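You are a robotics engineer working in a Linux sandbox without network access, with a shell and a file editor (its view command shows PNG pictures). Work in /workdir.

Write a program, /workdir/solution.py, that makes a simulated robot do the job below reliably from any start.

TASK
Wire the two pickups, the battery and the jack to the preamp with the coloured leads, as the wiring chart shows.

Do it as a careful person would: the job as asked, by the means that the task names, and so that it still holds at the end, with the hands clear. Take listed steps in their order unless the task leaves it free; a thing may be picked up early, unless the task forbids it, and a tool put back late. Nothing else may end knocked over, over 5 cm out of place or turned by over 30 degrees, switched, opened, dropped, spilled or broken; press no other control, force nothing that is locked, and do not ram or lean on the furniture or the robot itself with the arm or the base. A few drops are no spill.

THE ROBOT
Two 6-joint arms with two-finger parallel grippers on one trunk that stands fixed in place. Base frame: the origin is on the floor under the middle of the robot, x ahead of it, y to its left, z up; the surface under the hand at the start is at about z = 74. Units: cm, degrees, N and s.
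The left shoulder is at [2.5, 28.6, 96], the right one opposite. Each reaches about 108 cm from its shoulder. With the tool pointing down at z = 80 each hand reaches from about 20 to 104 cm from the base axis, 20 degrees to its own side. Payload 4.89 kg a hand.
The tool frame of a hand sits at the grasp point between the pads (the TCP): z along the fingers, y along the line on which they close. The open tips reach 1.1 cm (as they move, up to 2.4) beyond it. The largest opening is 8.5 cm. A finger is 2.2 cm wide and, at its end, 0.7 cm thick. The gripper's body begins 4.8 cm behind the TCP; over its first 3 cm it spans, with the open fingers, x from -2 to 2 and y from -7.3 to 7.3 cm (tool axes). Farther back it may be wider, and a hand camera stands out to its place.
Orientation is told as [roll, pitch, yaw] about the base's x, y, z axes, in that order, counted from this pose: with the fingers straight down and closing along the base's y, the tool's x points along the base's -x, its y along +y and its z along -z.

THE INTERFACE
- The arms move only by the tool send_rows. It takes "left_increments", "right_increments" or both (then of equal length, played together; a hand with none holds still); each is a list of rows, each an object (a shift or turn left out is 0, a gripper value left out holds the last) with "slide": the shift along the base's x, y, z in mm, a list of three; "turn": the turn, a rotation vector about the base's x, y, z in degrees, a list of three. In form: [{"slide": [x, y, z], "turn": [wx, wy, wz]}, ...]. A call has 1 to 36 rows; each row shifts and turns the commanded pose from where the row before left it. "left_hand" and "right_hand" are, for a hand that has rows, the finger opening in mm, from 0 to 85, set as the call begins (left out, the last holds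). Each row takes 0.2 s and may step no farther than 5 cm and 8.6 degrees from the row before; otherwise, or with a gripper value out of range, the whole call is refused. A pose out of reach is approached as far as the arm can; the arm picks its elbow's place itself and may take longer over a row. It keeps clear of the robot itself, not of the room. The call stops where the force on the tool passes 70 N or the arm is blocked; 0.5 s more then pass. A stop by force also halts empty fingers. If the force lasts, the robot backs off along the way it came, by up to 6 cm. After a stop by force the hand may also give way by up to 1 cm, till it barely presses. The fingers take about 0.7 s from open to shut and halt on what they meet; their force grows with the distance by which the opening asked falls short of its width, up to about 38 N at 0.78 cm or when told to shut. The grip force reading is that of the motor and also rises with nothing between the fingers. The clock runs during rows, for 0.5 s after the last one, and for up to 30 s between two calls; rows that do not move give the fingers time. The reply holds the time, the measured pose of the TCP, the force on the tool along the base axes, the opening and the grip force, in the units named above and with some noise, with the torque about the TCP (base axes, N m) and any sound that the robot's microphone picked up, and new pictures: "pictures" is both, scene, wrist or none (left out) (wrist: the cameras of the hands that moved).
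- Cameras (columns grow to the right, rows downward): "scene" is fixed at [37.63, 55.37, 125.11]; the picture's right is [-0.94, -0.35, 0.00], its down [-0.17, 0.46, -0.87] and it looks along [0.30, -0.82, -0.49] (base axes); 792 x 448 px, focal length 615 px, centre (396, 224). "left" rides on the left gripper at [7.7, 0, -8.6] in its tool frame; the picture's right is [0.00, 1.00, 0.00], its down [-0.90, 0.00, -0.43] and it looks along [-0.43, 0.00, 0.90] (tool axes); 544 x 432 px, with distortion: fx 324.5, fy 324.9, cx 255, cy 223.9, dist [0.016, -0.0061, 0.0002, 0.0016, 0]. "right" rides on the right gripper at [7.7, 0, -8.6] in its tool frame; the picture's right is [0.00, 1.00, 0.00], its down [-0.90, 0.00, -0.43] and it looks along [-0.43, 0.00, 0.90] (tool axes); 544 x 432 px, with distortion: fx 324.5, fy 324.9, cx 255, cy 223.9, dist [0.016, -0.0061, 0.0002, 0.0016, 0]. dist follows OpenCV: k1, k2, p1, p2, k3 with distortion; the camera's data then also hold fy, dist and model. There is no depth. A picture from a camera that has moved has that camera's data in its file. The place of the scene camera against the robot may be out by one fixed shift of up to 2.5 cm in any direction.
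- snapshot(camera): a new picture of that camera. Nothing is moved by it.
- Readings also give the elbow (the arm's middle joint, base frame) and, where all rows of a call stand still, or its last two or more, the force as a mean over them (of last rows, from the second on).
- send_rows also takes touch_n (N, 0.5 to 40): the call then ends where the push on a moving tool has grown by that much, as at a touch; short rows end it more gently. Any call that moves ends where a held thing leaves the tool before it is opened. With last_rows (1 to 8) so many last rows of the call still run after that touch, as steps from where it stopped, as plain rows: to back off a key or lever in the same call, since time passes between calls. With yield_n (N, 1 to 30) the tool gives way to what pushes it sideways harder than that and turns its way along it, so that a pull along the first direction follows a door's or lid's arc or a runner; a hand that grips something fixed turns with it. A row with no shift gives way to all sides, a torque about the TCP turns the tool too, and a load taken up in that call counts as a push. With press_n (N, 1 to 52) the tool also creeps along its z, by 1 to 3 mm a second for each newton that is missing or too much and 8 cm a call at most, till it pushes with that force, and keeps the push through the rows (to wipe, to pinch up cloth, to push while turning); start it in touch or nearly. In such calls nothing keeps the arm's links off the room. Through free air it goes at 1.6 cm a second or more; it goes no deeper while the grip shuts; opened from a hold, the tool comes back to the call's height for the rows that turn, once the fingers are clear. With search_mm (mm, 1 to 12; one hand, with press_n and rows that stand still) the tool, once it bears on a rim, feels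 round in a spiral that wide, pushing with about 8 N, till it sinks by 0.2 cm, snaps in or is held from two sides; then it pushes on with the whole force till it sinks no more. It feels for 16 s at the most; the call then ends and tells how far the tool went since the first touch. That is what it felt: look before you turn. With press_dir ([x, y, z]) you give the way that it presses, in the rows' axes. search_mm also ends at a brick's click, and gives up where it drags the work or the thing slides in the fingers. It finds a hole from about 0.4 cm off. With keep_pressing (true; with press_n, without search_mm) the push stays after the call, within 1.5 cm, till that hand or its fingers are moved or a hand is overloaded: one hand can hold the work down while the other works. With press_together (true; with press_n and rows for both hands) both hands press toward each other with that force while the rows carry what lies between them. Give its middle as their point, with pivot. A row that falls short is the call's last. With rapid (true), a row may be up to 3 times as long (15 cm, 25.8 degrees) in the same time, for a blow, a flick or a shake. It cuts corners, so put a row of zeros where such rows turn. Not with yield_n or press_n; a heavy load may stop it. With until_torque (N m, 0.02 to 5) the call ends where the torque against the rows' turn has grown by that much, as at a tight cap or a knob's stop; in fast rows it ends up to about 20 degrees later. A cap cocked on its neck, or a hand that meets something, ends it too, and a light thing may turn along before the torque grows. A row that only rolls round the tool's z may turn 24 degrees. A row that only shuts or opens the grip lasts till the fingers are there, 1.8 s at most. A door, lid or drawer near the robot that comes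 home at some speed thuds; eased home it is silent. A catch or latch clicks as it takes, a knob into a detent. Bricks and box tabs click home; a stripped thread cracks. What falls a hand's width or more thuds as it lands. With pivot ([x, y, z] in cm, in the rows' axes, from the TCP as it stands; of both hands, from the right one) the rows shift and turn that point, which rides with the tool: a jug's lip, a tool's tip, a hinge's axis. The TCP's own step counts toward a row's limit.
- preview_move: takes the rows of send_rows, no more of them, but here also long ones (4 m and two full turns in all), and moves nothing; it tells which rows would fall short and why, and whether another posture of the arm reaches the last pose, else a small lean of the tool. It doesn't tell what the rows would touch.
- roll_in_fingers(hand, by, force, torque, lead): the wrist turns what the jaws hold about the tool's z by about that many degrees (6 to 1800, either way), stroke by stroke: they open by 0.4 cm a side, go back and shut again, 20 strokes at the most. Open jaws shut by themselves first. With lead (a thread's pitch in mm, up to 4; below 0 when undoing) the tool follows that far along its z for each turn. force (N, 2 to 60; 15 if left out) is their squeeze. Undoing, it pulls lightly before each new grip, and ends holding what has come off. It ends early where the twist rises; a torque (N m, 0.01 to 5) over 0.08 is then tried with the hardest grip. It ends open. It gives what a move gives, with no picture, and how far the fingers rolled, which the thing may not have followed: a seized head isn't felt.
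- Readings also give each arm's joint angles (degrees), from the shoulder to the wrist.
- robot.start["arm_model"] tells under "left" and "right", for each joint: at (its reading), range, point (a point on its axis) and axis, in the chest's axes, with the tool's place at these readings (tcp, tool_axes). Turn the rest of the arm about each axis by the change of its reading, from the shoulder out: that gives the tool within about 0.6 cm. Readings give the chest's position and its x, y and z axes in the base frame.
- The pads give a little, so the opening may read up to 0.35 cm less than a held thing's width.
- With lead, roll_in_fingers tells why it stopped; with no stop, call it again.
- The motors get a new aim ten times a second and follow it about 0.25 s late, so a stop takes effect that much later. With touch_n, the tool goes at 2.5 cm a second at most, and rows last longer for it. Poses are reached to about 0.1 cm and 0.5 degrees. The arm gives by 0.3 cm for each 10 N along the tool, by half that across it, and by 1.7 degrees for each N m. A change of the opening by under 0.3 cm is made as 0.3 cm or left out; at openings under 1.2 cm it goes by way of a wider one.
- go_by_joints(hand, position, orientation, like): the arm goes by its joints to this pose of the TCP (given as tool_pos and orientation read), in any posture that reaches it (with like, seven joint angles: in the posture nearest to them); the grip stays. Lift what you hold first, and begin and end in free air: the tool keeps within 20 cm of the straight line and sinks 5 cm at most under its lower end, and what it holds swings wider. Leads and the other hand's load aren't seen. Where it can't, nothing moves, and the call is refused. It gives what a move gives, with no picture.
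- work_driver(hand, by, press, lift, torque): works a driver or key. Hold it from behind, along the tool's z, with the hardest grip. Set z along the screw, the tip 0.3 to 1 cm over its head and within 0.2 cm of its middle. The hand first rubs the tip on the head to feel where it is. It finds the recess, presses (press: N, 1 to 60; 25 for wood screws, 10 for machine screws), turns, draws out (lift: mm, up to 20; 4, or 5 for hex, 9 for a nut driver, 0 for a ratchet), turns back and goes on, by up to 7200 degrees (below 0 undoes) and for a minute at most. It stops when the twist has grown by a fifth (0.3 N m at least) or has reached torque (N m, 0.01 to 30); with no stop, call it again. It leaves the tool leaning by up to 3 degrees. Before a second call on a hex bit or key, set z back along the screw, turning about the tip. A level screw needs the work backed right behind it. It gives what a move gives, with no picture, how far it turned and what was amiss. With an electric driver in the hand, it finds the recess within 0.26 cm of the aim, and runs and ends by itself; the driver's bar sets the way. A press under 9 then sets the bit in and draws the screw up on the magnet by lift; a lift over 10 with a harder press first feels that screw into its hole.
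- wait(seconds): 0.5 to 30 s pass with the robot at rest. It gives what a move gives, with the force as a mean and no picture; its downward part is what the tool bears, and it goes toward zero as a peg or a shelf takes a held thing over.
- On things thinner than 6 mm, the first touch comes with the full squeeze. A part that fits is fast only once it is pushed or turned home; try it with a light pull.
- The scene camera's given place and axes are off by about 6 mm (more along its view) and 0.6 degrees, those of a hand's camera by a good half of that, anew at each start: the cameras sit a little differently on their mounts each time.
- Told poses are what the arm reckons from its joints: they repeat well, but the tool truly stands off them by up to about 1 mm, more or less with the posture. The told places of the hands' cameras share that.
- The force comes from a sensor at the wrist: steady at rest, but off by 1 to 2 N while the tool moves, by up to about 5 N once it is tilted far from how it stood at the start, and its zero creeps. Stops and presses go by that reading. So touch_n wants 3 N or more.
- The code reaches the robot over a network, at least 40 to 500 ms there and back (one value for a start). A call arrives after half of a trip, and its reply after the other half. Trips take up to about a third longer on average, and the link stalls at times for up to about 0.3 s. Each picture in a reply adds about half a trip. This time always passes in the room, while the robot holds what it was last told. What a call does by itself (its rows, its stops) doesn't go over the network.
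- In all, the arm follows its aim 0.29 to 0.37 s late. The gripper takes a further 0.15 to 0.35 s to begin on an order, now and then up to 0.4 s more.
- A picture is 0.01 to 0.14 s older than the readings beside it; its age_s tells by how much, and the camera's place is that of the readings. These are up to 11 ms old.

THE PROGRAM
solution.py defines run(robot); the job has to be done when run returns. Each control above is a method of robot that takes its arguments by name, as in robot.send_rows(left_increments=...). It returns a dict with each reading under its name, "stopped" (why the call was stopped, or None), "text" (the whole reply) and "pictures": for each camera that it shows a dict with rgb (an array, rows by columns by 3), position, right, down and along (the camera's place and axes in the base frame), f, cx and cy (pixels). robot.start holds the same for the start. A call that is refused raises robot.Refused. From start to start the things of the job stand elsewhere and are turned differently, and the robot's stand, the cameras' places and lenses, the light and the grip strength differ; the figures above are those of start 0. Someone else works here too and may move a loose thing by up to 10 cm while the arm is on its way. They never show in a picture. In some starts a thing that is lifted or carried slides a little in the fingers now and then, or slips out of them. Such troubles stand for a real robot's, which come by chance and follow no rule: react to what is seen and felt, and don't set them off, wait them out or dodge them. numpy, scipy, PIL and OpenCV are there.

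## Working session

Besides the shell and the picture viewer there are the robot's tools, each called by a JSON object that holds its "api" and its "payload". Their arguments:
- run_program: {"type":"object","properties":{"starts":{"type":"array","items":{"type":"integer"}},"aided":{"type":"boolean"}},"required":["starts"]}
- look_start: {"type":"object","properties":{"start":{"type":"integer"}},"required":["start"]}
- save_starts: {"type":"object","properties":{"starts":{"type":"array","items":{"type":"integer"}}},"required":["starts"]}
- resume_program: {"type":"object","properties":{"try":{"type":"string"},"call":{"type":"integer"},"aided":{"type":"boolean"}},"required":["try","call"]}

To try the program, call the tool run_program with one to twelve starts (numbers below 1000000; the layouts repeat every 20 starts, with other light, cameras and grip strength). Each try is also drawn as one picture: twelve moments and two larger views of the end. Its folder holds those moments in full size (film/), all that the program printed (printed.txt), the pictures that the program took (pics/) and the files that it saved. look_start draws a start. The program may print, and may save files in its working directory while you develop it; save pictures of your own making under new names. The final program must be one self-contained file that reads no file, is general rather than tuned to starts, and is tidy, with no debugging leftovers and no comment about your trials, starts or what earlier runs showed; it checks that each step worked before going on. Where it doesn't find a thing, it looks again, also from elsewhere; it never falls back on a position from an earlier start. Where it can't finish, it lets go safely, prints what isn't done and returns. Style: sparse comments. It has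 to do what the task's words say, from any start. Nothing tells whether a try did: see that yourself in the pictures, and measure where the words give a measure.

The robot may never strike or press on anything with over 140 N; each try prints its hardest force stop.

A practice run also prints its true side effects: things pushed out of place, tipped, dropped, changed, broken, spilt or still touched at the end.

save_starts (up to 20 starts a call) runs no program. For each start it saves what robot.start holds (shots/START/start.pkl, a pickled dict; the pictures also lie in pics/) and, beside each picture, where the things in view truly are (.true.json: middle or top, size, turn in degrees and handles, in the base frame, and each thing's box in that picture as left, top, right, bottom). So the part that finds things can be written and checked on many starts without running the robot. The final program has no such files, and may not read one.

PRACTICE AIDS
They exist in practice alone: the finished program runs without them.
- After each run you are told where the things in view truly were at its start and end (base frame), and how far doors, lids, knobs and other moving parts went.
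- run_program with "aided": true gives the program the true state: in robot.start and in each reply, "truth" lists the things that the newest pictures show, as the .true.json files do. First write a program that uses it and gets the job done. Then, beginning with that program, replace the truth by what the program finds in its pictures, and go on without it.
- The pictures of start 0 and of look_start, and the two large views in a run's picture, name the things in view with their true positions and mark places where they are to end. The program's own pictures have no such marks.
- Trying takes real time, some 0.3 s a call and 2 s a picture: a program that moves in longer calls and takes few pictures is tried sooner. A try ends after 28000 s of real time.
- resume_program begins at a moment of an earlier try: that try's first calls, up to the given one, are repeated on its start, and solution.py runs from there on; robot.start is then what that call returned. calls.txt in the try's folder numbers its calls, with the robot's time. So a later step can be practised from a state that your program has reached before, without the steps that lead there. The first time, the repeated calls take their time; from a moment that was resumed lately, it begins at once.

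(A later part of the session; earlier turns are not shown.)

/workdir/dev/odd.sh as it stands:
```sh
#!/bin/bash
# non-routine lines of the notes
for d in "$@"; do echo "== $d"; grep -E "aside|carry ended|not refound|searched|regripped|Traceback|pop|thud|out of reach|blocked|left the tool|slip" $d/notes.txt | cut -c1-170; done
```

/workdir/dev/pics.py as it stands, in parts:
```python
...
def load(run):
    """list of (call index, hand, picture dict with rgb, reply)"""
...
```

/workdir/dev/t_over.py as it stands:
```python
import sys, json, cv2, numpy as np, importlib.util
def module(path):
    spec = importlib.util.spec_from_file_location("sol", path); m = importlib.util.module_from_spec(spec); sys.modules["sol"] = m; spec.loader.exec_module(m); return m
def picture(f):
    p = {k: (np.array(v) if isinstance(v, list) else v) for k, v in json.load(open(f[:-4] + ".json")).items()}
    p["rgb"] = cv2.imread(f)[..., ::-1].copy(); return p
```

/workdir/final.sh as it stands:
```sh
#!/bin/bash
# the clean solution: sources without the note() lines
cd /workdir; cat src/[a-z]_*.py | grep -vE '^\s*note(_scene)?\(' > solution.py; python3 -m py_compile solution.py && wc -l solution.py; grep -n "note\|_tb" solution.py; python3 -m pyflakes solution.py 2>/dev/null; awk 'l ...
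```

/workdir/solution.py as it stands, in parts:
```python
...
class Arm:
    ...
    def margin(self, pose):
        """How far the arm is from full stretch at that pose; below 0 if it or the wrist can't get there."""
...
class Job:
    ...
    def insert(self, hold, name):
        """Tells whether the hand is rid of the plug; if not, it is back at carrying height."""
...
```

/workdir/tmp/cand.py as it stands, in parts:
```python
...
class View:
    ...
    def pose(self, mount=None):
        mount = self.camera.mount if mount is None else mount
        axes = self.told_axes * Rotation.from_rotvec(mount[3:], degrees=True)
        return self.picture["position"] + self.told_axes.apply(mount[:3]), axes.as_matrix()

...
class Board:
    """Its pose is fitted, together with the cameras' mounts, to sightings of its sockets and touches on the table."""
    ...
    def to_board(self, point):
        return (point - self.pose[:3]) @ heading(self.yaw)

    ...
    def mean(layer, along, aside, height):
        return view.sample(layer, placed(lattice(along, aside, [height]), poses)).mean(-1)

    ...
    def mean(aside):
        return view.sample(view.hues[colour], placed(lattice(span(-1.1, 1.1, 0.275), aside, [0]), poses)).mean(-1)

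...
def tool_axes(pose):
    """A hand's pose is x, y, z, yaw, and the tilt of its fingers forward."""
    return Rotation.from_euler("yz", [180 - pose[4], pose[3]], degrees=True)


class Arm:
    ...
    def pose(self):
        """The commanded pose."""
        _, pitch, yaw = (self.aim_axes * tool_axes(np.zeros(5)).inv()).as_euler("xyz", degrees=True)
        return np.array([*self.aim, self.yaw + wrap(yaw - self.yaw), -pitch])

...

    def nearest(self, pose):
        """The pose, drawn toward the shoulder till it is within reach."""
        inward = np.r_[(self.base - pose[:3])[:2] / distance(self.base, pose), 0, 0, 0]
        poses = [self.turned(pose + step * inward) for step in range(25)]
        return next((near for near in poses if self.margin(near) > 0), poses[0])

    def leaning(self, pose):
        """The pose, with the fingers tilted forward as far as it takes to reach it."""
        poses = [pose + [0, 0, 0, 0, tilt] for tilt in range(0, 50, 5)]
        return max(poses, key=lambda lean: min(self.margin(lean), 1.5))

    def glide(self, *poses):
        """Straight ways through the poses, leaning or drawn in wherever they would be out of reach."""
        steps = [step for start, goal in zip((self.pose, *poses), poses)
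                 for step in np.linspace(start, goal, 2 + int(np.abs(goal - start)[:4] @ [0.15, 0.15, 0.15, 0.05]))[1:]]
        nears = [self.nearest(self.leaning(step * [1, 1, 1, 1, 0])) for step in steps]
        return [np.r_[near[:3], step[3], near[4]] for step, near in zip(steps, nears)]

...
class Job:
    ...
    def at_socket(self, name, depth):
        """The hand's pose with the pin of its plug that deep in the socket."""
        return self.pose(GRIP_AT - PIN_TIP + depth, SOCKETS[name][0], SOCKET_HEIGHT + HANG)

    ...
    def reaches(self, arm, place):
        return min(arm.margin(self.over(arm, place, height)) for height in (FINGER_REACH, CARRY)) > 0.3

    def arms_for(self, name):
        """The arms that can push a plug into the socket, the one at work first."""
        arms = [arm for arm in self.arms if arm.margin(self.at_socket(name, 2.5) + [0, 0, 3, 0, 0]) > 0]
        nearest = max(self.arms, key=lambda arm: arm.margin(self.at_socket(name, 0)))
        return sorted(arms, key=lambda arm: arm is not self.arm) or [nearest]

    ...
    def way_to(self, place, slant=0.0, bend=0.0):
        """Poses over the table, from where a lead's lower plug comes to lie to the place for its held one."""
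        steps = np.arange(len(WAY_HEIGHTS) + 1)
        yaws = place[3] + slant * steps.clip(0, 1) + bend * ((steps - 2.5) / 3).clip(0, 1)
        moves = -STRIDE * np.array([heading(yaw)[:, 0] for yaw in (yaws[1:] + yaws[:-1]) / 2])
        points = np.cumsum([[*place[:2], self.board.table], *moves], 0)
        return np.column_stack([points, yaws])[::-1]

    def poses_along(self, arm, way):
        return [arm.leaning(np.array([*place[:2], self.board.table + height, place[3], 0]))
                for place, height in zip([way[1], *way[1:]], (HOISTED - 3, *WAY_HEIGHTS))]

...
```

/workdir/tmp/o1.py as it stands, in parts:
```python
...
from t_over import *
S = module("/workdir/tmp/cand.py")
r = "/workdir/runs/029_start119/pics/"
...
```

View /workdir/tmp/m.png

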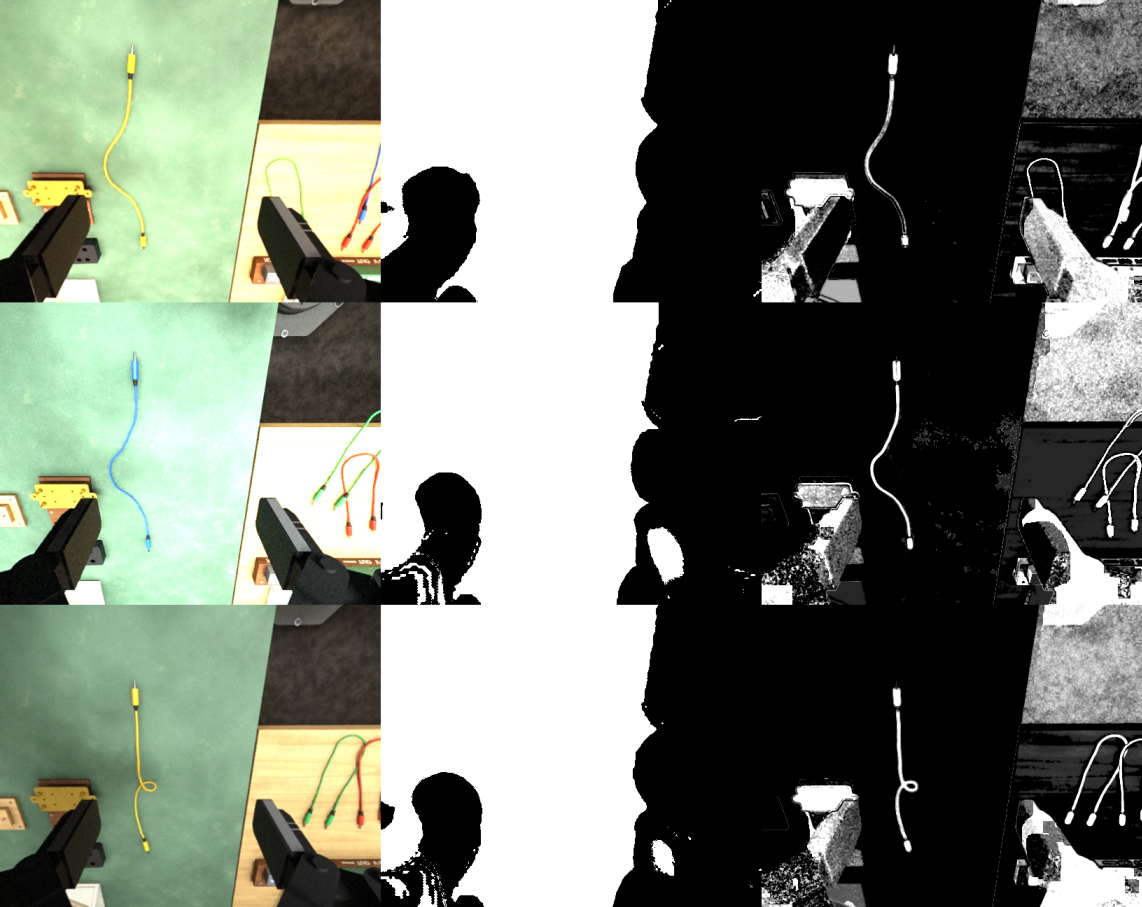

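{"api": "run_program", "payload": {"starts": [201,212], "aided": true}}

```text
start 201: the program ran to its end; ended at 965 s after 334 calls; force stops 0; side effects: none; picture: runs/036_start201/film.png
truly, at the start (base frame, cm): green lead middle [44.3, -10.5, 74.3]; green plug middle [55.6, -11.5, 74.6], turned -109.0 degrees; green plug middle [53.9, -16.3, 74.5], turned -108.0 degrees; red lead middle [51.8, -8.6, 74.3]; red plug middle [61.4, -2.8, 74.5], turned -72.0 degrees; red plug middle [63.0, -7.4, 74.5], turned -71.0 degrees; yellow lead middle [52.4, 24.3, 74.2]; yellow plug middle [63.2, 21.3, 74.5], turned -118.0 degrees; yellow plug middle [60.9, 17.1, 74.5], turned -118.0 degrees; blue lead middle [50.3, 4.3, 74.2]; blue plug middle [60.9, 7.9, 74.5], turned -84.0 degrees; blue plug middle [61.4, 3.2, 74.5], turned -84.0 degrees; hex jack nut middle [70.6, 33.5, 75.8], turned 90.0 degrees; knurled ring nut middle [66.2, 33.5, 75.8], turned 90.0 degrees; knurled ring nut middle [61.8, 33.5, 75.8], turned 90.0 degrees; brass washer middle [70.6, 39.1, 75.7], turned 90.0 degrees
truly, at the end (base frame, cm): green lead middle [61.0, 10.7, 76.1]; green plug middle [70.4, 13.5, 77.3], turned 87.0 degrees; green plug middle [70.4, 5.1, 77.3], turned 90.0 degrees; red lead middle [60.9, 12.1, 75.4]; red plug middle [70.4, 22.5, 77.3], turned -90.0 degrees; red plug middle [70.4, 1.7, 77.3], turned -90.0 degrees; yellow lead middle [60.9, -12.0, 75.4]; yellow plug middle [70.4, -1.7, 77.3], turned -90.0 degrees; yellow plug middle [70.4, -22.2, 77.3], turned -90.0 degrees; blue lead middle [59.8, -10.2, 75.5]; blue plug middle [70.4, -5.1, 77.3], turned -90.0 degrees; blue plug middle [70.4, -13.5, 77.3], turned -90.0 degrees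; wiring chart middle [89.4, 0.0, 87.3], turned -90.0 degrees; knurled ring nut middle [57.4, 33.5, 75.8], turned 90.0 degrees; control pot middle [60.9, 71.1, 75.6], turned -102.0 degrees; knurled ring nut middle [61.8, 33.5, 75.8], turned 90.0 degrees
All four leads are connected.
334 calls 108 pictures 13 scenes

start 212: the program ran to its end; ended at 910 s after 298 calls; force stops 0; side effects: none; picture: runs/036_start212/film.png
truly, at the start (base frame, cm): green lead middle [63.6, -32.4, 74.2]; green plug middle [72.9, -26.1, 74.5], turned -68.0 degrees; green plug middle [74.7, -30.5, 74.5], turned -68.0 degrees; red lead middle [66.2, -12.9, 74.4]; red plug middle [77.2, -11.8, 74.5], turned -97.0 degrees; red plug middle [76.7, -16.6, 74.5], turned -97.0 degrees; yellow lead middle [60.2, 11.1, 74.2]; yellow plug middle [70.8, 7.7, 74.5], turned -120.0 degrees; yellow plug middle [68.4, 3.5, 74.5], turned -120.0 degrees; blue lead middle [57.9, -14.2, 74.2]; blue plug middle [68.6, -10.9, 74.5], turned -85.0 degrees; blue plug middle [69.0, -15.6, 74.5], turned -85.0 degrees; knurled ring nut middle [67.4, 23.5, 75.8], turned 90.0 degrees; knurled ring nut middle [71.8, 23.5, 75.8], turned 90.0 degrees; brass washer middle [67.4, 29.1, 75.7], turned 90.0 degrees; brass washer middle [71.8, 29.1, 75.7], turned 90.0 degrees
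truly, at the end (base frame, cm): green lead middle [69.8, -0.2, 75.5]; green plug middle [80.4, 3.5, 77.3], turned -90.0 degrees; green plug middle [80.4, -4.9, 77.3], turned -90.0 degrees; red lead middle [70.9, 2.3, 75.4]; red plug middle [80.4, 12.5, 77.3], turned -90.0 degrees; red plug middle [80.4, -8.3, 77.3], turned -90.0 degrees; yellow lead middle [71.0, -22.0, 75.4]; yellow plug middle [80.4, -11.7, 77.3], turned -90.0 degrees; yellow plug middle [80.4, -32.2, 77.3], turned -90.0 degrees; blue lead middle [76.3, -22.0, 75.5]; blue plug middle [80.4, -23.5, 77.3], turned -90.0 degrees; blue plug middle [80.4, -15.1, 77.3], turned -90.0 degrees; wiring chart middle [98.8, -4.9, 87.3], turned -90.0 degrees; knurled ring nut middle [71.8, 23.5, 75.8], turned 90.0 degrees; knurled ring nut middle [76.2, 23.5, 75.8], turned 90.0 degrees
All four leads are connected.
298 calls 99 pictures 11 scenes
```

```bash
cd /workdir && dev/odd.sh $(ls -d runs/* | tail -2) | cut -c1-150; ./final.sh; cp solution.py tmp/solution_final.py; cp -r src tmp/src_final; grep -nE "open\(|pickle|truth|import |#" solution.py | cut -c1-150
```

```text
== runs/036_start201
[151 478s] aside green [-7.51,13.49,0.0,0.0]
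[173 536s] searched 0.85 -1.30
[261 761s] aside blue [-7.45,-48.01,0.0,0.0]
== runs/036_start212
[52 176s] aside blue [-17.25,-12.75,0.0,-20.0]
[92 324s]    * left hand out of reach,approached as far as the arm can: row 13 (row 13: joint 3 at its end (1 is at the shoulder); short by 0.2 cm and
[93 325s]    * left hand out of reach,approached as far as the arm can: row 1 (row 1: joint 3 at its end (1 is at the shoulder); short by 0.6 cm and 3
1236 solution.py
0
2:from dataclasses import dataclass, field, replace
3:from functools import cached_property
5:import cv2
6:import numpy as np
7:from scipy.optimize import least_squares
8:from scipy.spatial.transform import Rotation
10:# Board frame: on the table under the middle of the preamp's face, x into the sockets, y to the left.
11:# For each socket: its y, and how its hole and its rim stand out from the face round it.
24:CHART_SCALE = 0.82      # the chart behind the board draws a plug in each socket, in a row like the real one
26:# Patches of the board: x range, y range, height, and log colour against the bench (red/green, blue/green, green).
38:BENCH = np.float32([200, 160, 104])     # its usual colour
41:# Log colour against the bench (red/green, blue/green) of each lead, and of the side table that joins it on the right.
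46:# Along a plug, from its middle toward the pin.
461:TRAY_CORNER = (-18.0, 30.0)     # of the tray with small parts, which has the bench's colour
682:        # The commanded pose isn't told: it is taken from the readings after a stop, then averaged while unloaded.
706:TABLE = 74.0            # roughly; it is then measured
707:FINGER_REACH = 2.41     # from the TCP to the tips of nearly shut fingers
708:HANG = FINGER_REACH - BODY_RADIUS   # from the TCP down to a plug that was taken from the table
709:GRIP_AT = -0.5          # along the plug
710:AJAR = 1.8              # opening with which the fingers come down and let go
711:CARRY = 9.5             # height of the TCP over the table while it carries
712:HOISTED = 47.0          # and while a whole lead hangs from one plug
713:STRIDE = 4.25           # between the poses of a way along which a hanging lead is laid down
715:LOOP_DEPTH = 20.0       # how far in front of the sockets a connected lead can come to lie on a plug
716:DEEPEST = 1.75          # the depth of a pin, by the hand's place, at which the fingers near the socket's face
717:FULL_PUSH = 42.0        # N
763:    # Poses
798:    # Looking
869:    # Taking up and putting down
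913:        # What is raised off the table shows too far ahead in the slanting view.
1005:    # Moving a whole lead through the air
1061:    # Plugging in
1117:    # Choosing what to do
```

```bash
cd /workdir && grep -l "out of reach" runs/02[0146]_*/notes.txt runs/03[56]_*/notes.txt; python3 - <<'EOF'
import pickle, sys, numpy as np
sys.path.insert(0, "dev")
from t_over import module
S = module("/workdir/solution.py")
for run, a, b in (("runs/036_start212", 89, 95), ("runs/035_start295", 122, 127)):
    L = pickle.load(open(run + "/log.pkl", "rb"))
    class R: start = pickle.load(open(f"shots/{run.split('start')[1]}/start.pkl", "rb"))
    arm = S.Arm(R, "left"); print(run, arm.base.round(1), R.start["arm_model"]["left"]["range"])
    for i in range(a, b):
        n, k, r = L[i - 1 + 0]
        o = r["left_orientation"]; pose = np.array([*r["left_tool_pos"], o[2], -o[1]])
        print(i, len(k.get("left_increments", [])), np.round(r["left_tool_pos"], 1), np.round(o), np.round(r["left_joint angles"]), "margin %.1f" % arm.margin(pose), "reach" in r["text"])
EOF
```

```text
runs/020_start85/notes.txt
runs/020_start86/notes.txt
runs/035_start295/notes.txt
runs/036_start212/notes.txt
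runs/036_start212 [ 6. 42. 96.] [[-170.0, 170.0], [-95.0, 112.0], [0.0, 0.0], [2.0, 164.0], [-66.0, 273.0], [-170.0, 170.0], [-175.0, 175.0]]
89 4 [ 76.6 -11.8  76.5] [ 0.  0. -4.] [ 29.  70.   0.  35. 105.  90.  25.] margin 2.8 False
90 4 [ 76.7 -11.7  83.5] [ 0.  0. -4.] [29. 66.  0. 31. 98. 90. 25.] margin 2.1 False
91 16 [ 68.7 -10.1 121. ] [  0. -20.  -4.] [ 33.  39.   0.  33.  90. 100.  28.] margin 2.5 False
92 32 [ 65.2  -7.3 120.8] [ -0. -29.  54.] [ 38.  55.   0.   1.  55. 119.  93.] margin -1.2 True
93 36 [ 64.9  -7.3 120.1] [ -0. -27.  57.] [ 38.  55.   0.   1.  54. 117.  95.] margin -1.2 True
94 11 [77.2 12.6 83.5] [-0. -0.  0.] [ 12.  46.   0.  71. 118.  90.  13.] margin 14.0 False
runs/035_start295 [ 6. 42. 96.] [[-170.0, 170.0], [-95.0, 112.0], [0.0, 0.0], [2.0, 164.0], [-66.0, 273.0], [-170.0, 170.0], [-175.0, 175.0]]
122 4 [ 64.2 -17.   76.3] [-0.  0. -6.] [ 36.  59.   0.  57. 116.  90.  30.] margin 8.7 False
123 4 [ 64.1 -16.9  83.5] [ 0. -0. -6.] [ 36.  55.   0.  55. 109.  90.  30.] margin 8.2 False
124 14 [ 58.4 -15.7 121. ] [  0. -15.  -6.] [41. 36.  0. 36. 85. 99. 34.] margin 3.1 False
125 30 [ 57.3 -12.8 120.9] [ -0. -26.  55.] [ 45.  54.   0.   2.  51. 116. 100.] margin -1.2 True
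126 36 [62.6  7.5 87.4] [-0.  0. 12.] [ 20.  31.   0.  92. 122.  90.  31.] margin 23.6 False
```

```bash
cd /workdir && cat > tmp/g1.py <<'EOF'
import pickle, sys, numpy as np
sys.path.insert(0, "dev")
from t_over import module
S = module(sys.argv[1])
class R: start = pickle.load(open("shots/212/start.pkl", "rb"))
rng = np.random.default_rng(0); worst = []
job = S.Job(R)
while len(worst) < 150:
    job.board = S.Board([rng.choice([71.5, 76.5, 81.5, 86.5]), rng.choice([-10, -5, 0, 5, 10]), 74, 0])
    arm = job.arms[rng.integers(2)]; name = rng.choice(list(S.SOCKETS))
    start = job.pose(rng.uniform(-20, -4), rng.uniform(-22, 22), 9.5, rng.uniform(-30, 30))
    if arm not in job.arms_for(name) or not job.reaches(arm, start): continue
    side = rng.choice([-1, 1]); way = job.way_to(job.at_socket(name, -1.2), side * 15, side * 85)
    poses = job.poses_along(arm, way)
    if min(map(arm.margin, poses)) < 0.3: continue
    def at(p): arm.aim, arm.aim_axes, arm.yaw = p[:3], S.tool_axes(p), p[3]
    at(start); x, y, _ = job.board.to_board(start[:3]); x = np.clip(x - 7, -18, -12)
    up = arm.glide(job.pose(x, y, S.HOISTED, start[3])); at(up[-1])
    corner = job.pose(x, job.board.to_board(poses[0][:3])[1], S.HOISTED, poses[0][3])
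    path = [start, *up, *arm.glide(corner, poses[0]), *poses[1:]]
    worst.append(min(arm.margin(p) for a, b in zip(path, path[1:]) for p in np.linspace(a, b, 5)))
print(np.sort(worst)[:14].round(1), np.mean(np.array(worst) < -0.5))
EOF
python3 tmp/g1.py solution.py
python3 - <<'EOF'
s = open("/workdir/solution.py").read()
a = s.replace("def nearest(self, pose):", "def nearest(self, pose, spare=0.0):").replace("if self.margin(near) > 0), poses[0])", "if self.margin(near) > spare), poses[0])").replace("self.nearest(self.leaning(step * [1, 1, 1, 1, 0]))", "self.nearest(self.leaning(step * [1, 1, 1, 1, 0]), 1.4)")
open("/workdir/tmp/cand.py", "w").write(a)
EOF
python3 tmp/g1.py tmp/cand.py
```

```text
[-1.4 -1.2 -1.1 -1.1 -1.  -0.7 -0.5 -0.5 -0.3  0.   0.   0.1  0.1  0.1] 0.04
[-0.1 -0.1  0.   0.1  0.5  0.6  0.6  0.7  0.8  1.1  1.4  1.4  1.4  1.5] 0.0
```

```bash
cd /workdir && python3 - <<'EOF'
def sub(path, old, new):
    s = open(path).read()
    assert s.count(old) == 1, (path, old, s.count(old))
    open(path, "w").write(s.replace(old, new))
D = "src/d_arm.py"
sub(D, "def nearest(self, pose):", "def nearest(self, pose, spare=0.0):")
sub(D, "if self.margin(near) > 0), poses[0])", "if self.margin(near) > spare), poses[0])")
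sub(D, "self.nearest(self.leaning(step * [1, 1, 1, 1, 0]))", "self.nearest(self.leaning(step * [1, 1, 1, 1, 0]), spare=1.4)")
EOF
./final.sh; cp solution.py tmp/solution_final.py; rm -r tmp/src_final; cp -r src tmp/src_final; python3 tmp/g1.py solution.py
```

```text
1236 solution.py
0
[-0.1 -0.1  0.   0.1  0.5  0.6  0.6  0.7  0.8  1.1  1.4  1.4  1.4  1.5] 0.0
```

{"api": "run_program", "payload": {"starts": [300,301,302,303,304,305,306]}}

```text
start 300: the program ran to its end; ended at 878 s after 299 calls; force stops 0; side effects: none; picture: runs/037_start300/film.png
truly, at the start (base frame, cm): green lead middle [58.4, -33.2, 74.2]; green plug middle [66.9, -25.9, 74.5], turned -62.0 degrees; green plug middle [69.2, -30.1, 74.5], turned -62.0 degrees; red lead middle [55.3, -16.5, 74.2]; red plug middle [66.3, -14.6, 74.5], turned -93.0 degrees; red plug middle [66.1, -19.4, 74.5], turned -93.0 degrees; yellow lead middle [48.1, 4.0, 74.2]; yellow plug middle [59.1, 5.9, 74.5], turned -93.0 degrees; yellow plug middle [58.8, 1.0, 74.5], turned -93.0 degrees; blue lead middle [60.7, 4.9, 74.2]; blue plug middle [71.7, 6.7, 74.5], turned -93.0 degrees; blue plug middle [71.5, 2.0, 74.5], turned -93.0 degrees; knurled ring nut middle [62.4, 23.5, 75.8], turned 90.0 degrees; knurled ring nut middle [66.8, 23.5, 75.8], turned 90.0 degrees; knurled ring nut middle [71.2, 23.5, 75.8], turned 90.0 degrees; brass washer middle [62.4, 29.1, 75.7], turned 90.0 degrees
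truly, at the end (base frame, cm): green lead middle [64.8, -0.2, 75.5]; green plug middle [75.4, 3.5, 77.3], turned -90.0 degrees; green plug middle [75.4, -4.9, 77.3], turned -90.0 degrees; red lead middle [65.9, 2.2, 75.4]; red plug middle [75.4, 12.5, 77.3], turned -90.0 degrees; red plug middle [75.4, -8.3, 77.3], turned -90.0 degrees; yellow lead middle [65.8, -21.6, 75.7]; yellow plug middle [75.4, -11.7, 77.3], turned -90.0 degrees; yellow plug middle [75.4, -32.2, 77.3], turned -90.0 degrees; blue lead middle [64.9, -19.7, 75.3]; blue plug middle [75.4, -15.1, 77.3], turned -90.0 degrees; blue plug middle [75.4, -23.5, 77.3], turned -90.0 degrees; wiring chart middle [94.6, -6.6, 87.3], turned -91.0 degrees; knurled ring nut middle [62.4, 23.5, 75.8], turned 90.0 degrees; knurled ring nut middle [66.8, 23.5, 75.8], turned 90.0 degrees; knurled ring nut middle [71.2, 23.5, 75.8], turned 90.0 degrees
All four leads are connected.

start 301: the program ran to its end; ended at 1027 s after 326 calls; force stops 0; side effects: none; picture: runs/037_start301/film.png
truly, at the start (base frame, cm): green lead middle [44.3, -10.5, 74.3]; green plug middle [55.6, -11.5, 74.6], turned -109.0 degrees; green plug middle [53.9, -16.3, 74.5], turned -108.0 degrees; red lead middle [51.8, -8.6, 74.3]; red plug middle [61.4, -2.8, 74.5], turned -72.0 degrees; red plug middle [63.0, -7.4, 74.5], turned -71.0 degrees; yellow lead middle [52.4, 24.3, 74.2]; yellow plug middle [63.2, 21.3, 74.5], turned -118.0 degrees; yellow plug middle [60.9, 17.1, 74.5], turned -118.0 degrees; blue lead middle [50.3, 4.3, 74.2]; blue plug middle [60.9, 7.9, 74.5], turned -84.0 degrees; blue plug middle [61.4, 3.2, 74.5], turned -84.0 degrees; knurled ring nut middle [57.4, 33.5,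 75.8], turned 90.0 degrees; knurled ring nut middle [61.8, 33.5, 75.8], turned 90.0 degrees; brass washer middle [57.4, 39.1, 75.7], turned 90.0 degrees; knurled ring nut middle [66.2, 33.5, 75.8], turned 90.0 degrees
truly, at the end (base frame, cm): green lead middle [59.8, 9.1, 75.6]; green plug middle [70.4, 5.1, 77.3], turned 90.0 degrees; green plug middle [70.4, 13.5, 77.3], turned 90.0 degrees; red lead middle [60.9, 12.1, 75.5]; red plug middle [70.4, 22.5, 77.3], turned -90.0 degrees; red plug middle [70.4, 1.7, 77.3], turned -90.0 degrees; yellow lead middle [60.9, -11.9, 75.3]; yellow plug middle [70.4, -1.7, 77.3], turned -90.0 degrees; yellow plug middle [70.4, -22.2, 77.3], turned -90.0 degrees; blue lead middle [59.7, -9.5, 75.5]; blue plug middle [70.4, -5.1, 77.3], turned -90.0 degrees; blue plug middle [70.4, -13.5, 77.3], turned -90.0 degrees; brass washer middle [57.4, 39.1, 75.7], turned 90.0 degrees; wiring chart middle [89.4, 0.0, 87.3], turned -90.0 degrees; knurled ring nut middle [57.4, 33.5, 75.8], turned 90.0 degrees; brass washer middle [61.8, 39.1, 75.7], turned 90.0 degrees
All four leads are connected.

start 302: the program ran to its end; ended at 888 s after 294 calls; force stops 0; side effects: none; picture: runs/037_start302/film.png
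truly, at the start (base frame, cm): green lead middle [57.2, -7.7, 74.2]; green plug middle [68.4, -7.0, 74.5], turned -99.0 degrees; green plug middle [67.7, -11.7, 74.5], turned -99.0 degrees; red lead middle [59.6, 5.9, 74.2]; red plug middle [70.2, 9.2, 74.5], turned -85.0 degrees; red plug middle [70.7, 4.4, 74.5], turned -85.0 degrees; yellow lead middle [50.7, 23.6, 74.3]; yellow plug middle [62.2, 25.3, 74.5], turned -95.0 degrees; yellow plug middle [61.0, 19.9, 74.5], turned -91.0 degrees; blue lead middle [60.2, 19.3, 74.2]; blue plug middle [71.1, 21.6, 74.5], turned -91.0 degrees; blue plug middle [71.2, 16.8, 74.5], turned -90.0 degrees; knurled ring nut middle [62.4, 43.5, 75.8], turned 90.0 degrees; brass washer middle [62.4, 49.1, 75.7], turned 90.0 degrees; knurled ring nut middle [66.8, 43.5, 75.8], turned 90.0 degrees; brass washer middle [66.8, 49.1, 75.7], turned 90.0 degrees
truly, at the end (base frame, cm): green lead middle [64.8, 19.8, 75.5]; green plug middle [75.4, 23.5, 77.3], turned -90.0 degrees; green plug middle [75.4, 15.1, 77.3], turned -90.0 degrees; red lead middle [65.9, 22.2, 75.4]; red plug middle [75.4, 32.5, 77.3], turned -90.0 degrees; red plug middle [75.4, 11.7, 77.3], turned -90.0 degrees; yellow lead middle [65.8, -1.7, 75.7]; yellow plug middle [75.4, 8.3, 77.3], turned -90.0 degrees; yellow plug middle [75.4, -12.2, 77.3], turned -90.0 degrees; blue lead middle [64.9, -0.2, 75.3]; blue plug middle [75.4, 4.9, 77.3], turned -90.0 degrees; blue plug middle [75.4, -3.5, 77.3], turned -90.0 degrees; wiring chart middle [94.4, 9.9, 87.3], turned -87.0 degrees; knurled ring nut middle [66.8, 43.5, 75.8], turned 90.0 degrees; brass washer middle [71.2, 49.1, 75.7], turned 90.0 degrees; knurled ring nut middle [71.2, 43.5, 75.8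], turned 90.0 degrees
All four leads are connected.

start 303: the program ran to its end; ended at 865 s after 284 calls; force stops 0; side effects: none; picture: runs/037_start303/film.png
truly, at the start (base frame, cm): green lead middle [58.9, -13.8, 74.2]; green plug middle [69.6, -10.6, 74.5], turned -86.0 degrees; green plug middle [70.0, -15.4, 74.5], turned -86.0 degrees; red lead middle [63.5, 2.7, 74.2]; red plug middle [74.5, 0.6, 74.5], turned -113.0 degrees; red plug middle [72.6, -3.8, 74.5], turned -113.0 degrees; yellow lead middle [57.1, 20.5, 74.2]; yellow plug middle [68.3, 20.5, 74.5], turned -102.0 degrees; yellow plug middle [67.3, 15.8, 74.5], turned -102.0 degrees; blue lead middle [57.8, 10.6, 74.2]; blue plug middle [69.0, 10.9, 74.5], turned -100.0 degrees; blue plug middle [68.1, 6.2, 74.5], turned -103.0 degrees; knurled ring nut middle [67.4, 38.5, 75.8], turned 90.0 degrees; knurled ring nut middle [71.8, 38.5, 75.8], turned 90.0 degrees; knurled ring nut middle [76.2, 38.5, 75.8], turned 90.0 degrees; brass washer middle [67.4, 44.1, 75.7], turned 90.0 degrees
truly, at the end (base frame, cm): green lead middle [69.8, 14.8, 75.5]; green plug middle [80.4, 18.5, 77.3], turned -90.0 degrees; green plug middle [80.4, 10.1, 77.3], turned -90.0 degrees; red lead middle [70.9, 17.2, 75.4]; red plug middle [80.4, 27.5, 77.3], turned -90.0 degrees; red plug middle [80.4, 6.7, 77.3], turned -90.0 degrees; yellow lead middle [70.9, -7.0, 75.4]; yellow plug middle [80.4, 3.3, 77.3], turned -90.0 degrees; yellow plug middle [80.4, -17.2, 77.3], turned -90.0 degrees; blue lead middle [69.8, -5.0, 75.5]; blue plug middle [80.4, -0.1, 77.3], turned -90.0 degrees; blue plug middle [80.4, -8.5, 77.3], turned -90.0 degrees; wiring chart middle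 [99.6, 7.3, 87.3], turned -91.0 degrees; knurled ring nut middle [71.8, 38.5, 75.8], turned 90.0 degrees; knurled ring nut middle [76.2, 38.5, 75.8], turned 90.0 degrees
All four leads are connected.

start 304: the program ran to its end; ended at 1012 s after 307 calls; force stops 0; side effects: none; picture: runs/037_start304/film.png
truly, at the start (base frame, cm): green lead middle [58.6, -9.3, 74.2]; green plug middle [69.8, -10.1, 74.5], turned -106.0 degrees; green plug middle [68.5, -14.7, 74.5], turned -106.0 degrees; red lead middle [60.8, 1.9, 74.2]; red plug middle [71.8, 3.9, 74.5], turned -92.0 degrees; red plug middle [71.6, -0.9, 74.5], turned -92.0 degrees; yellow lead middle [64.3, 19.7, 74.2]; yellow plug middle [75.2, 22.2, 74.5], turned -89.0 degrees; yellow plug middle [75.3, 17.4, 74.5], turned -89.0 degrees; blue lead middle [60.3, 10.8, 74.2]; blue plug middle [71.2, 13.4, 74.5], turned -89.0 degrees; blue plug middle [71.3, 8.6, 74.5], turned -89.0 degrees; knurled ring nut middle [67.4, 38.5, 75.8], turned 90.0 degrees; knurled ring nut middle [71.8, 38.5, 75.8], turned 90.0 degrees; brass washer middle [67.4, 44.1, 75.7], turned 90.0 degrees; brass washer middle [71.8, 44.1, 75.7], turned 90.0 degrees
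truly, at the end (base frame, cm): green lead middle [69.8, 14.8, 75.5]; green plug middle [80.4, 18.5, 77.3], turned -90.0 degrees; green plug middle [80.4, 10.1, 77.3], turned -90.0 degrees; red lead middle [70.9, 17.2, 75.4]; red plug middle [80.4, 27.5, 77.3], turned -90.0 degrees; red plug middle [80.4, 6.7, 77.3], turned -90.0 degrees; yellow lead middle [70.9, -6.9, 75.3]; yellow plug middle [80.4, 3.3, 77.3], turned -90.0 degrees; yellow plug middle [80.4, -17.2, 77.3], turned -90.0 degrees; blue lead middle [69.7, -4.0, 75.6]; blue plug middle [80.4, -0.1, 77.3], turned -90.0 degrees; blue plug middle [80.4, -8.5, 77.3], turned -90.0 degrees; wiring chart middle [100.1, 3.0, 87.3], turned -90.0 degrees; knurled ring nut middle [71.8, 38.5, 75.8], turned 90.0 degrees; knurled ring nut middle [76.2, 38.5, 75.8], turned 90.0 degrees
All four leads are connected.

start 305: the program ran to its end; ended at 847 s after 286 calls; force stops 0; side effects: none; picture: runs/037_start305/film.png
truly, at the start (base frame, cm): green lead middle [62.8, -31.2, 74.2]; green plug middle [71.5, -24.2, 74.5], turned -64.0 degrees; green plug middle [73.7, -28.5, 74.5], turned -64.0 degrees; red lead middle [61.1, -16.2, 74.2]; red plug middle [71.2, -11.4, 74.5], turned -77.0 degrees; red plug middle [72.3, -16.1, 74.5], turned -77.0 degrees; yellow lead middle [59.6, 14.5, 74.2]; yellow plug middle [70.7, 14.0, 74.5], turned -105.0 degrees; yellow plug middle [69.5, 9.3, 74.5], turned -105.0 degrees; blue lead middle [63.9, 5.5, 74.2]; blue plug middle [74.4, 1.7, 74.5], turned -122.0 degrees; blue plug middle [71.9, -2.4, 74.5], turned -122.0 degrees; knurled ring nut middle [67.4, 28.5, 75.8], turned 90.0 degrees; brass washer middle [67.4, 34.1, 75.7],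 turned 90.0 degrees; knurled ring nut middle [71.8, 28.5, 75.8], turned 90.0 degrees; brass washer middle [71.8, 34.1, 75.7], turned 90.0 degrees
truly, at the end (base frame, cm): green lead middle [69.8, 4.8, 75.5]; green plug middle [80.4, 8.5, 77.3], turned -90.0 degrees; green plug middle [80.4, 0.1, 77.3], turned -90.0 degrees; red lead middle [70.9, 7.2, 75.5]; red plug middle [80.4, 17.5, 77.3], turned -90.0 degrees; red plug middle [80.4, -3.3, 77.3], turned -90.0 degrees; yellow lead middle [70.9, -17.0, 75.4]; yellow plug middle [80.4, -6.7, 77.3], turned -90.0 degrees; yellow plug middle [80.4, -27.2, 77.3], turned -90.0 degrees; blue lead middle [69.8, -15.1, 75.5]; blue plug middle [80.4, -10.1, 77.3], turned -90.0 degrees; blue plug middle [80.4, -18.5, 77.3], turned -90.0 degrees; wiring chart middle [99.5, -4.6, 87.3], turned -92.0 degrees; knurled ring nut middle [71.8, 28.5, 75.8], turned 90.0 degrees; knurled ring nut middle [76.2, 28.5, 75.8], turned 90.0 degrees
All four leads are connected.

start 306: the program ran to its end; ended at 855 s after 282 calls; force stops 0; side effects: none; picture: runs/037_start306/film.png
truly, at the start (base frame, cm): green lead middle [55.0, -19.4, 74.2]; green plug middle [64.6, -13.6, 74.5], turned -71.0 degrees; green plug middle [66.1, -18.2, 74.5], turned -71.0 degrees; red lead middle [59.7, -0.8, 74.2]; red plug middle [71.7, -2.2, 74.5], turned -105.0 degrees; red plug middle [68.5, -5.3, 74.5], turned -94.0 degrees; yellow lead middle [57.2, 18.1, 74.2]; yellow plug middle [68.2, 16.7, 74.5], turned -110.0 degrees; yellow plug middle [66.6, 12.2, 74.5], turned -110.0 degrees; blue lead middle [60.1, 4.0, 74.4]; blue plug middle [70.4, 7.9, 74.5], turned -80.0 degrees; blue plug middle [71.3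, 3.8, 74.5], turned -85.0 degrees; knurled ring nut middle [62.4, 33.5, 75.8], turned 90.0 degrees; knurled ring nut middle [66.8, 33.5, 75.8], turned 90.0 degrees; brass washer middle [62.4, 39.1, 75.7], turned 90.0 degrees; knurled ring nut middle [71.2, 33.5, 75.8], turned 90.0 degrees
truly, at the end (base frame, cm): green lead middle [64.8, 9.8, 75.5]; green plug middle [75.4, 13.5, 77.3], turned -90.0 degrees; green plug middle [75.4, 5.1, 77.3], turned -90.0 degrees; red lead middle [66.0, 12.1, 75.4]; red plug middle [75.4, 22.5, 77.3], turned -90.0 degrees; red plug middle [75.4, 1.7, 77.3], turned -90.0 degrees; yellow lead middle [66.0, -11.9, 75.3]; yellow plug middle [75.4, -1.7, 77.3], turned -90.0 degrees; yellow plug middle [75.4, -22.2, 77.3], turned -90.0 degrees; blue lead middle [64.7, -9.2, 75.6]; blue plug middle [75.4, -5.1, 77.3], turned -90.0 degrees; blue plug middle [75.4, -13.5, 77.3], turned -90.0 degrees; wiring chart middle [94.8, -0.2, 87.3], turned -89.0 degrees; knurled ring nut middle [66.8, 33.5, 75.8], turned 90.0 degrees; knurled ring nut middle [71.2, 33.5, 75.8], turned 90.0 degrees
All four leads are connected.
```

```bash
cd /workdir && cmp solution.py tmp/solution_final.py && cmp solution.py runs/037_start300/solution.py && echo same
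```

```text
same
```

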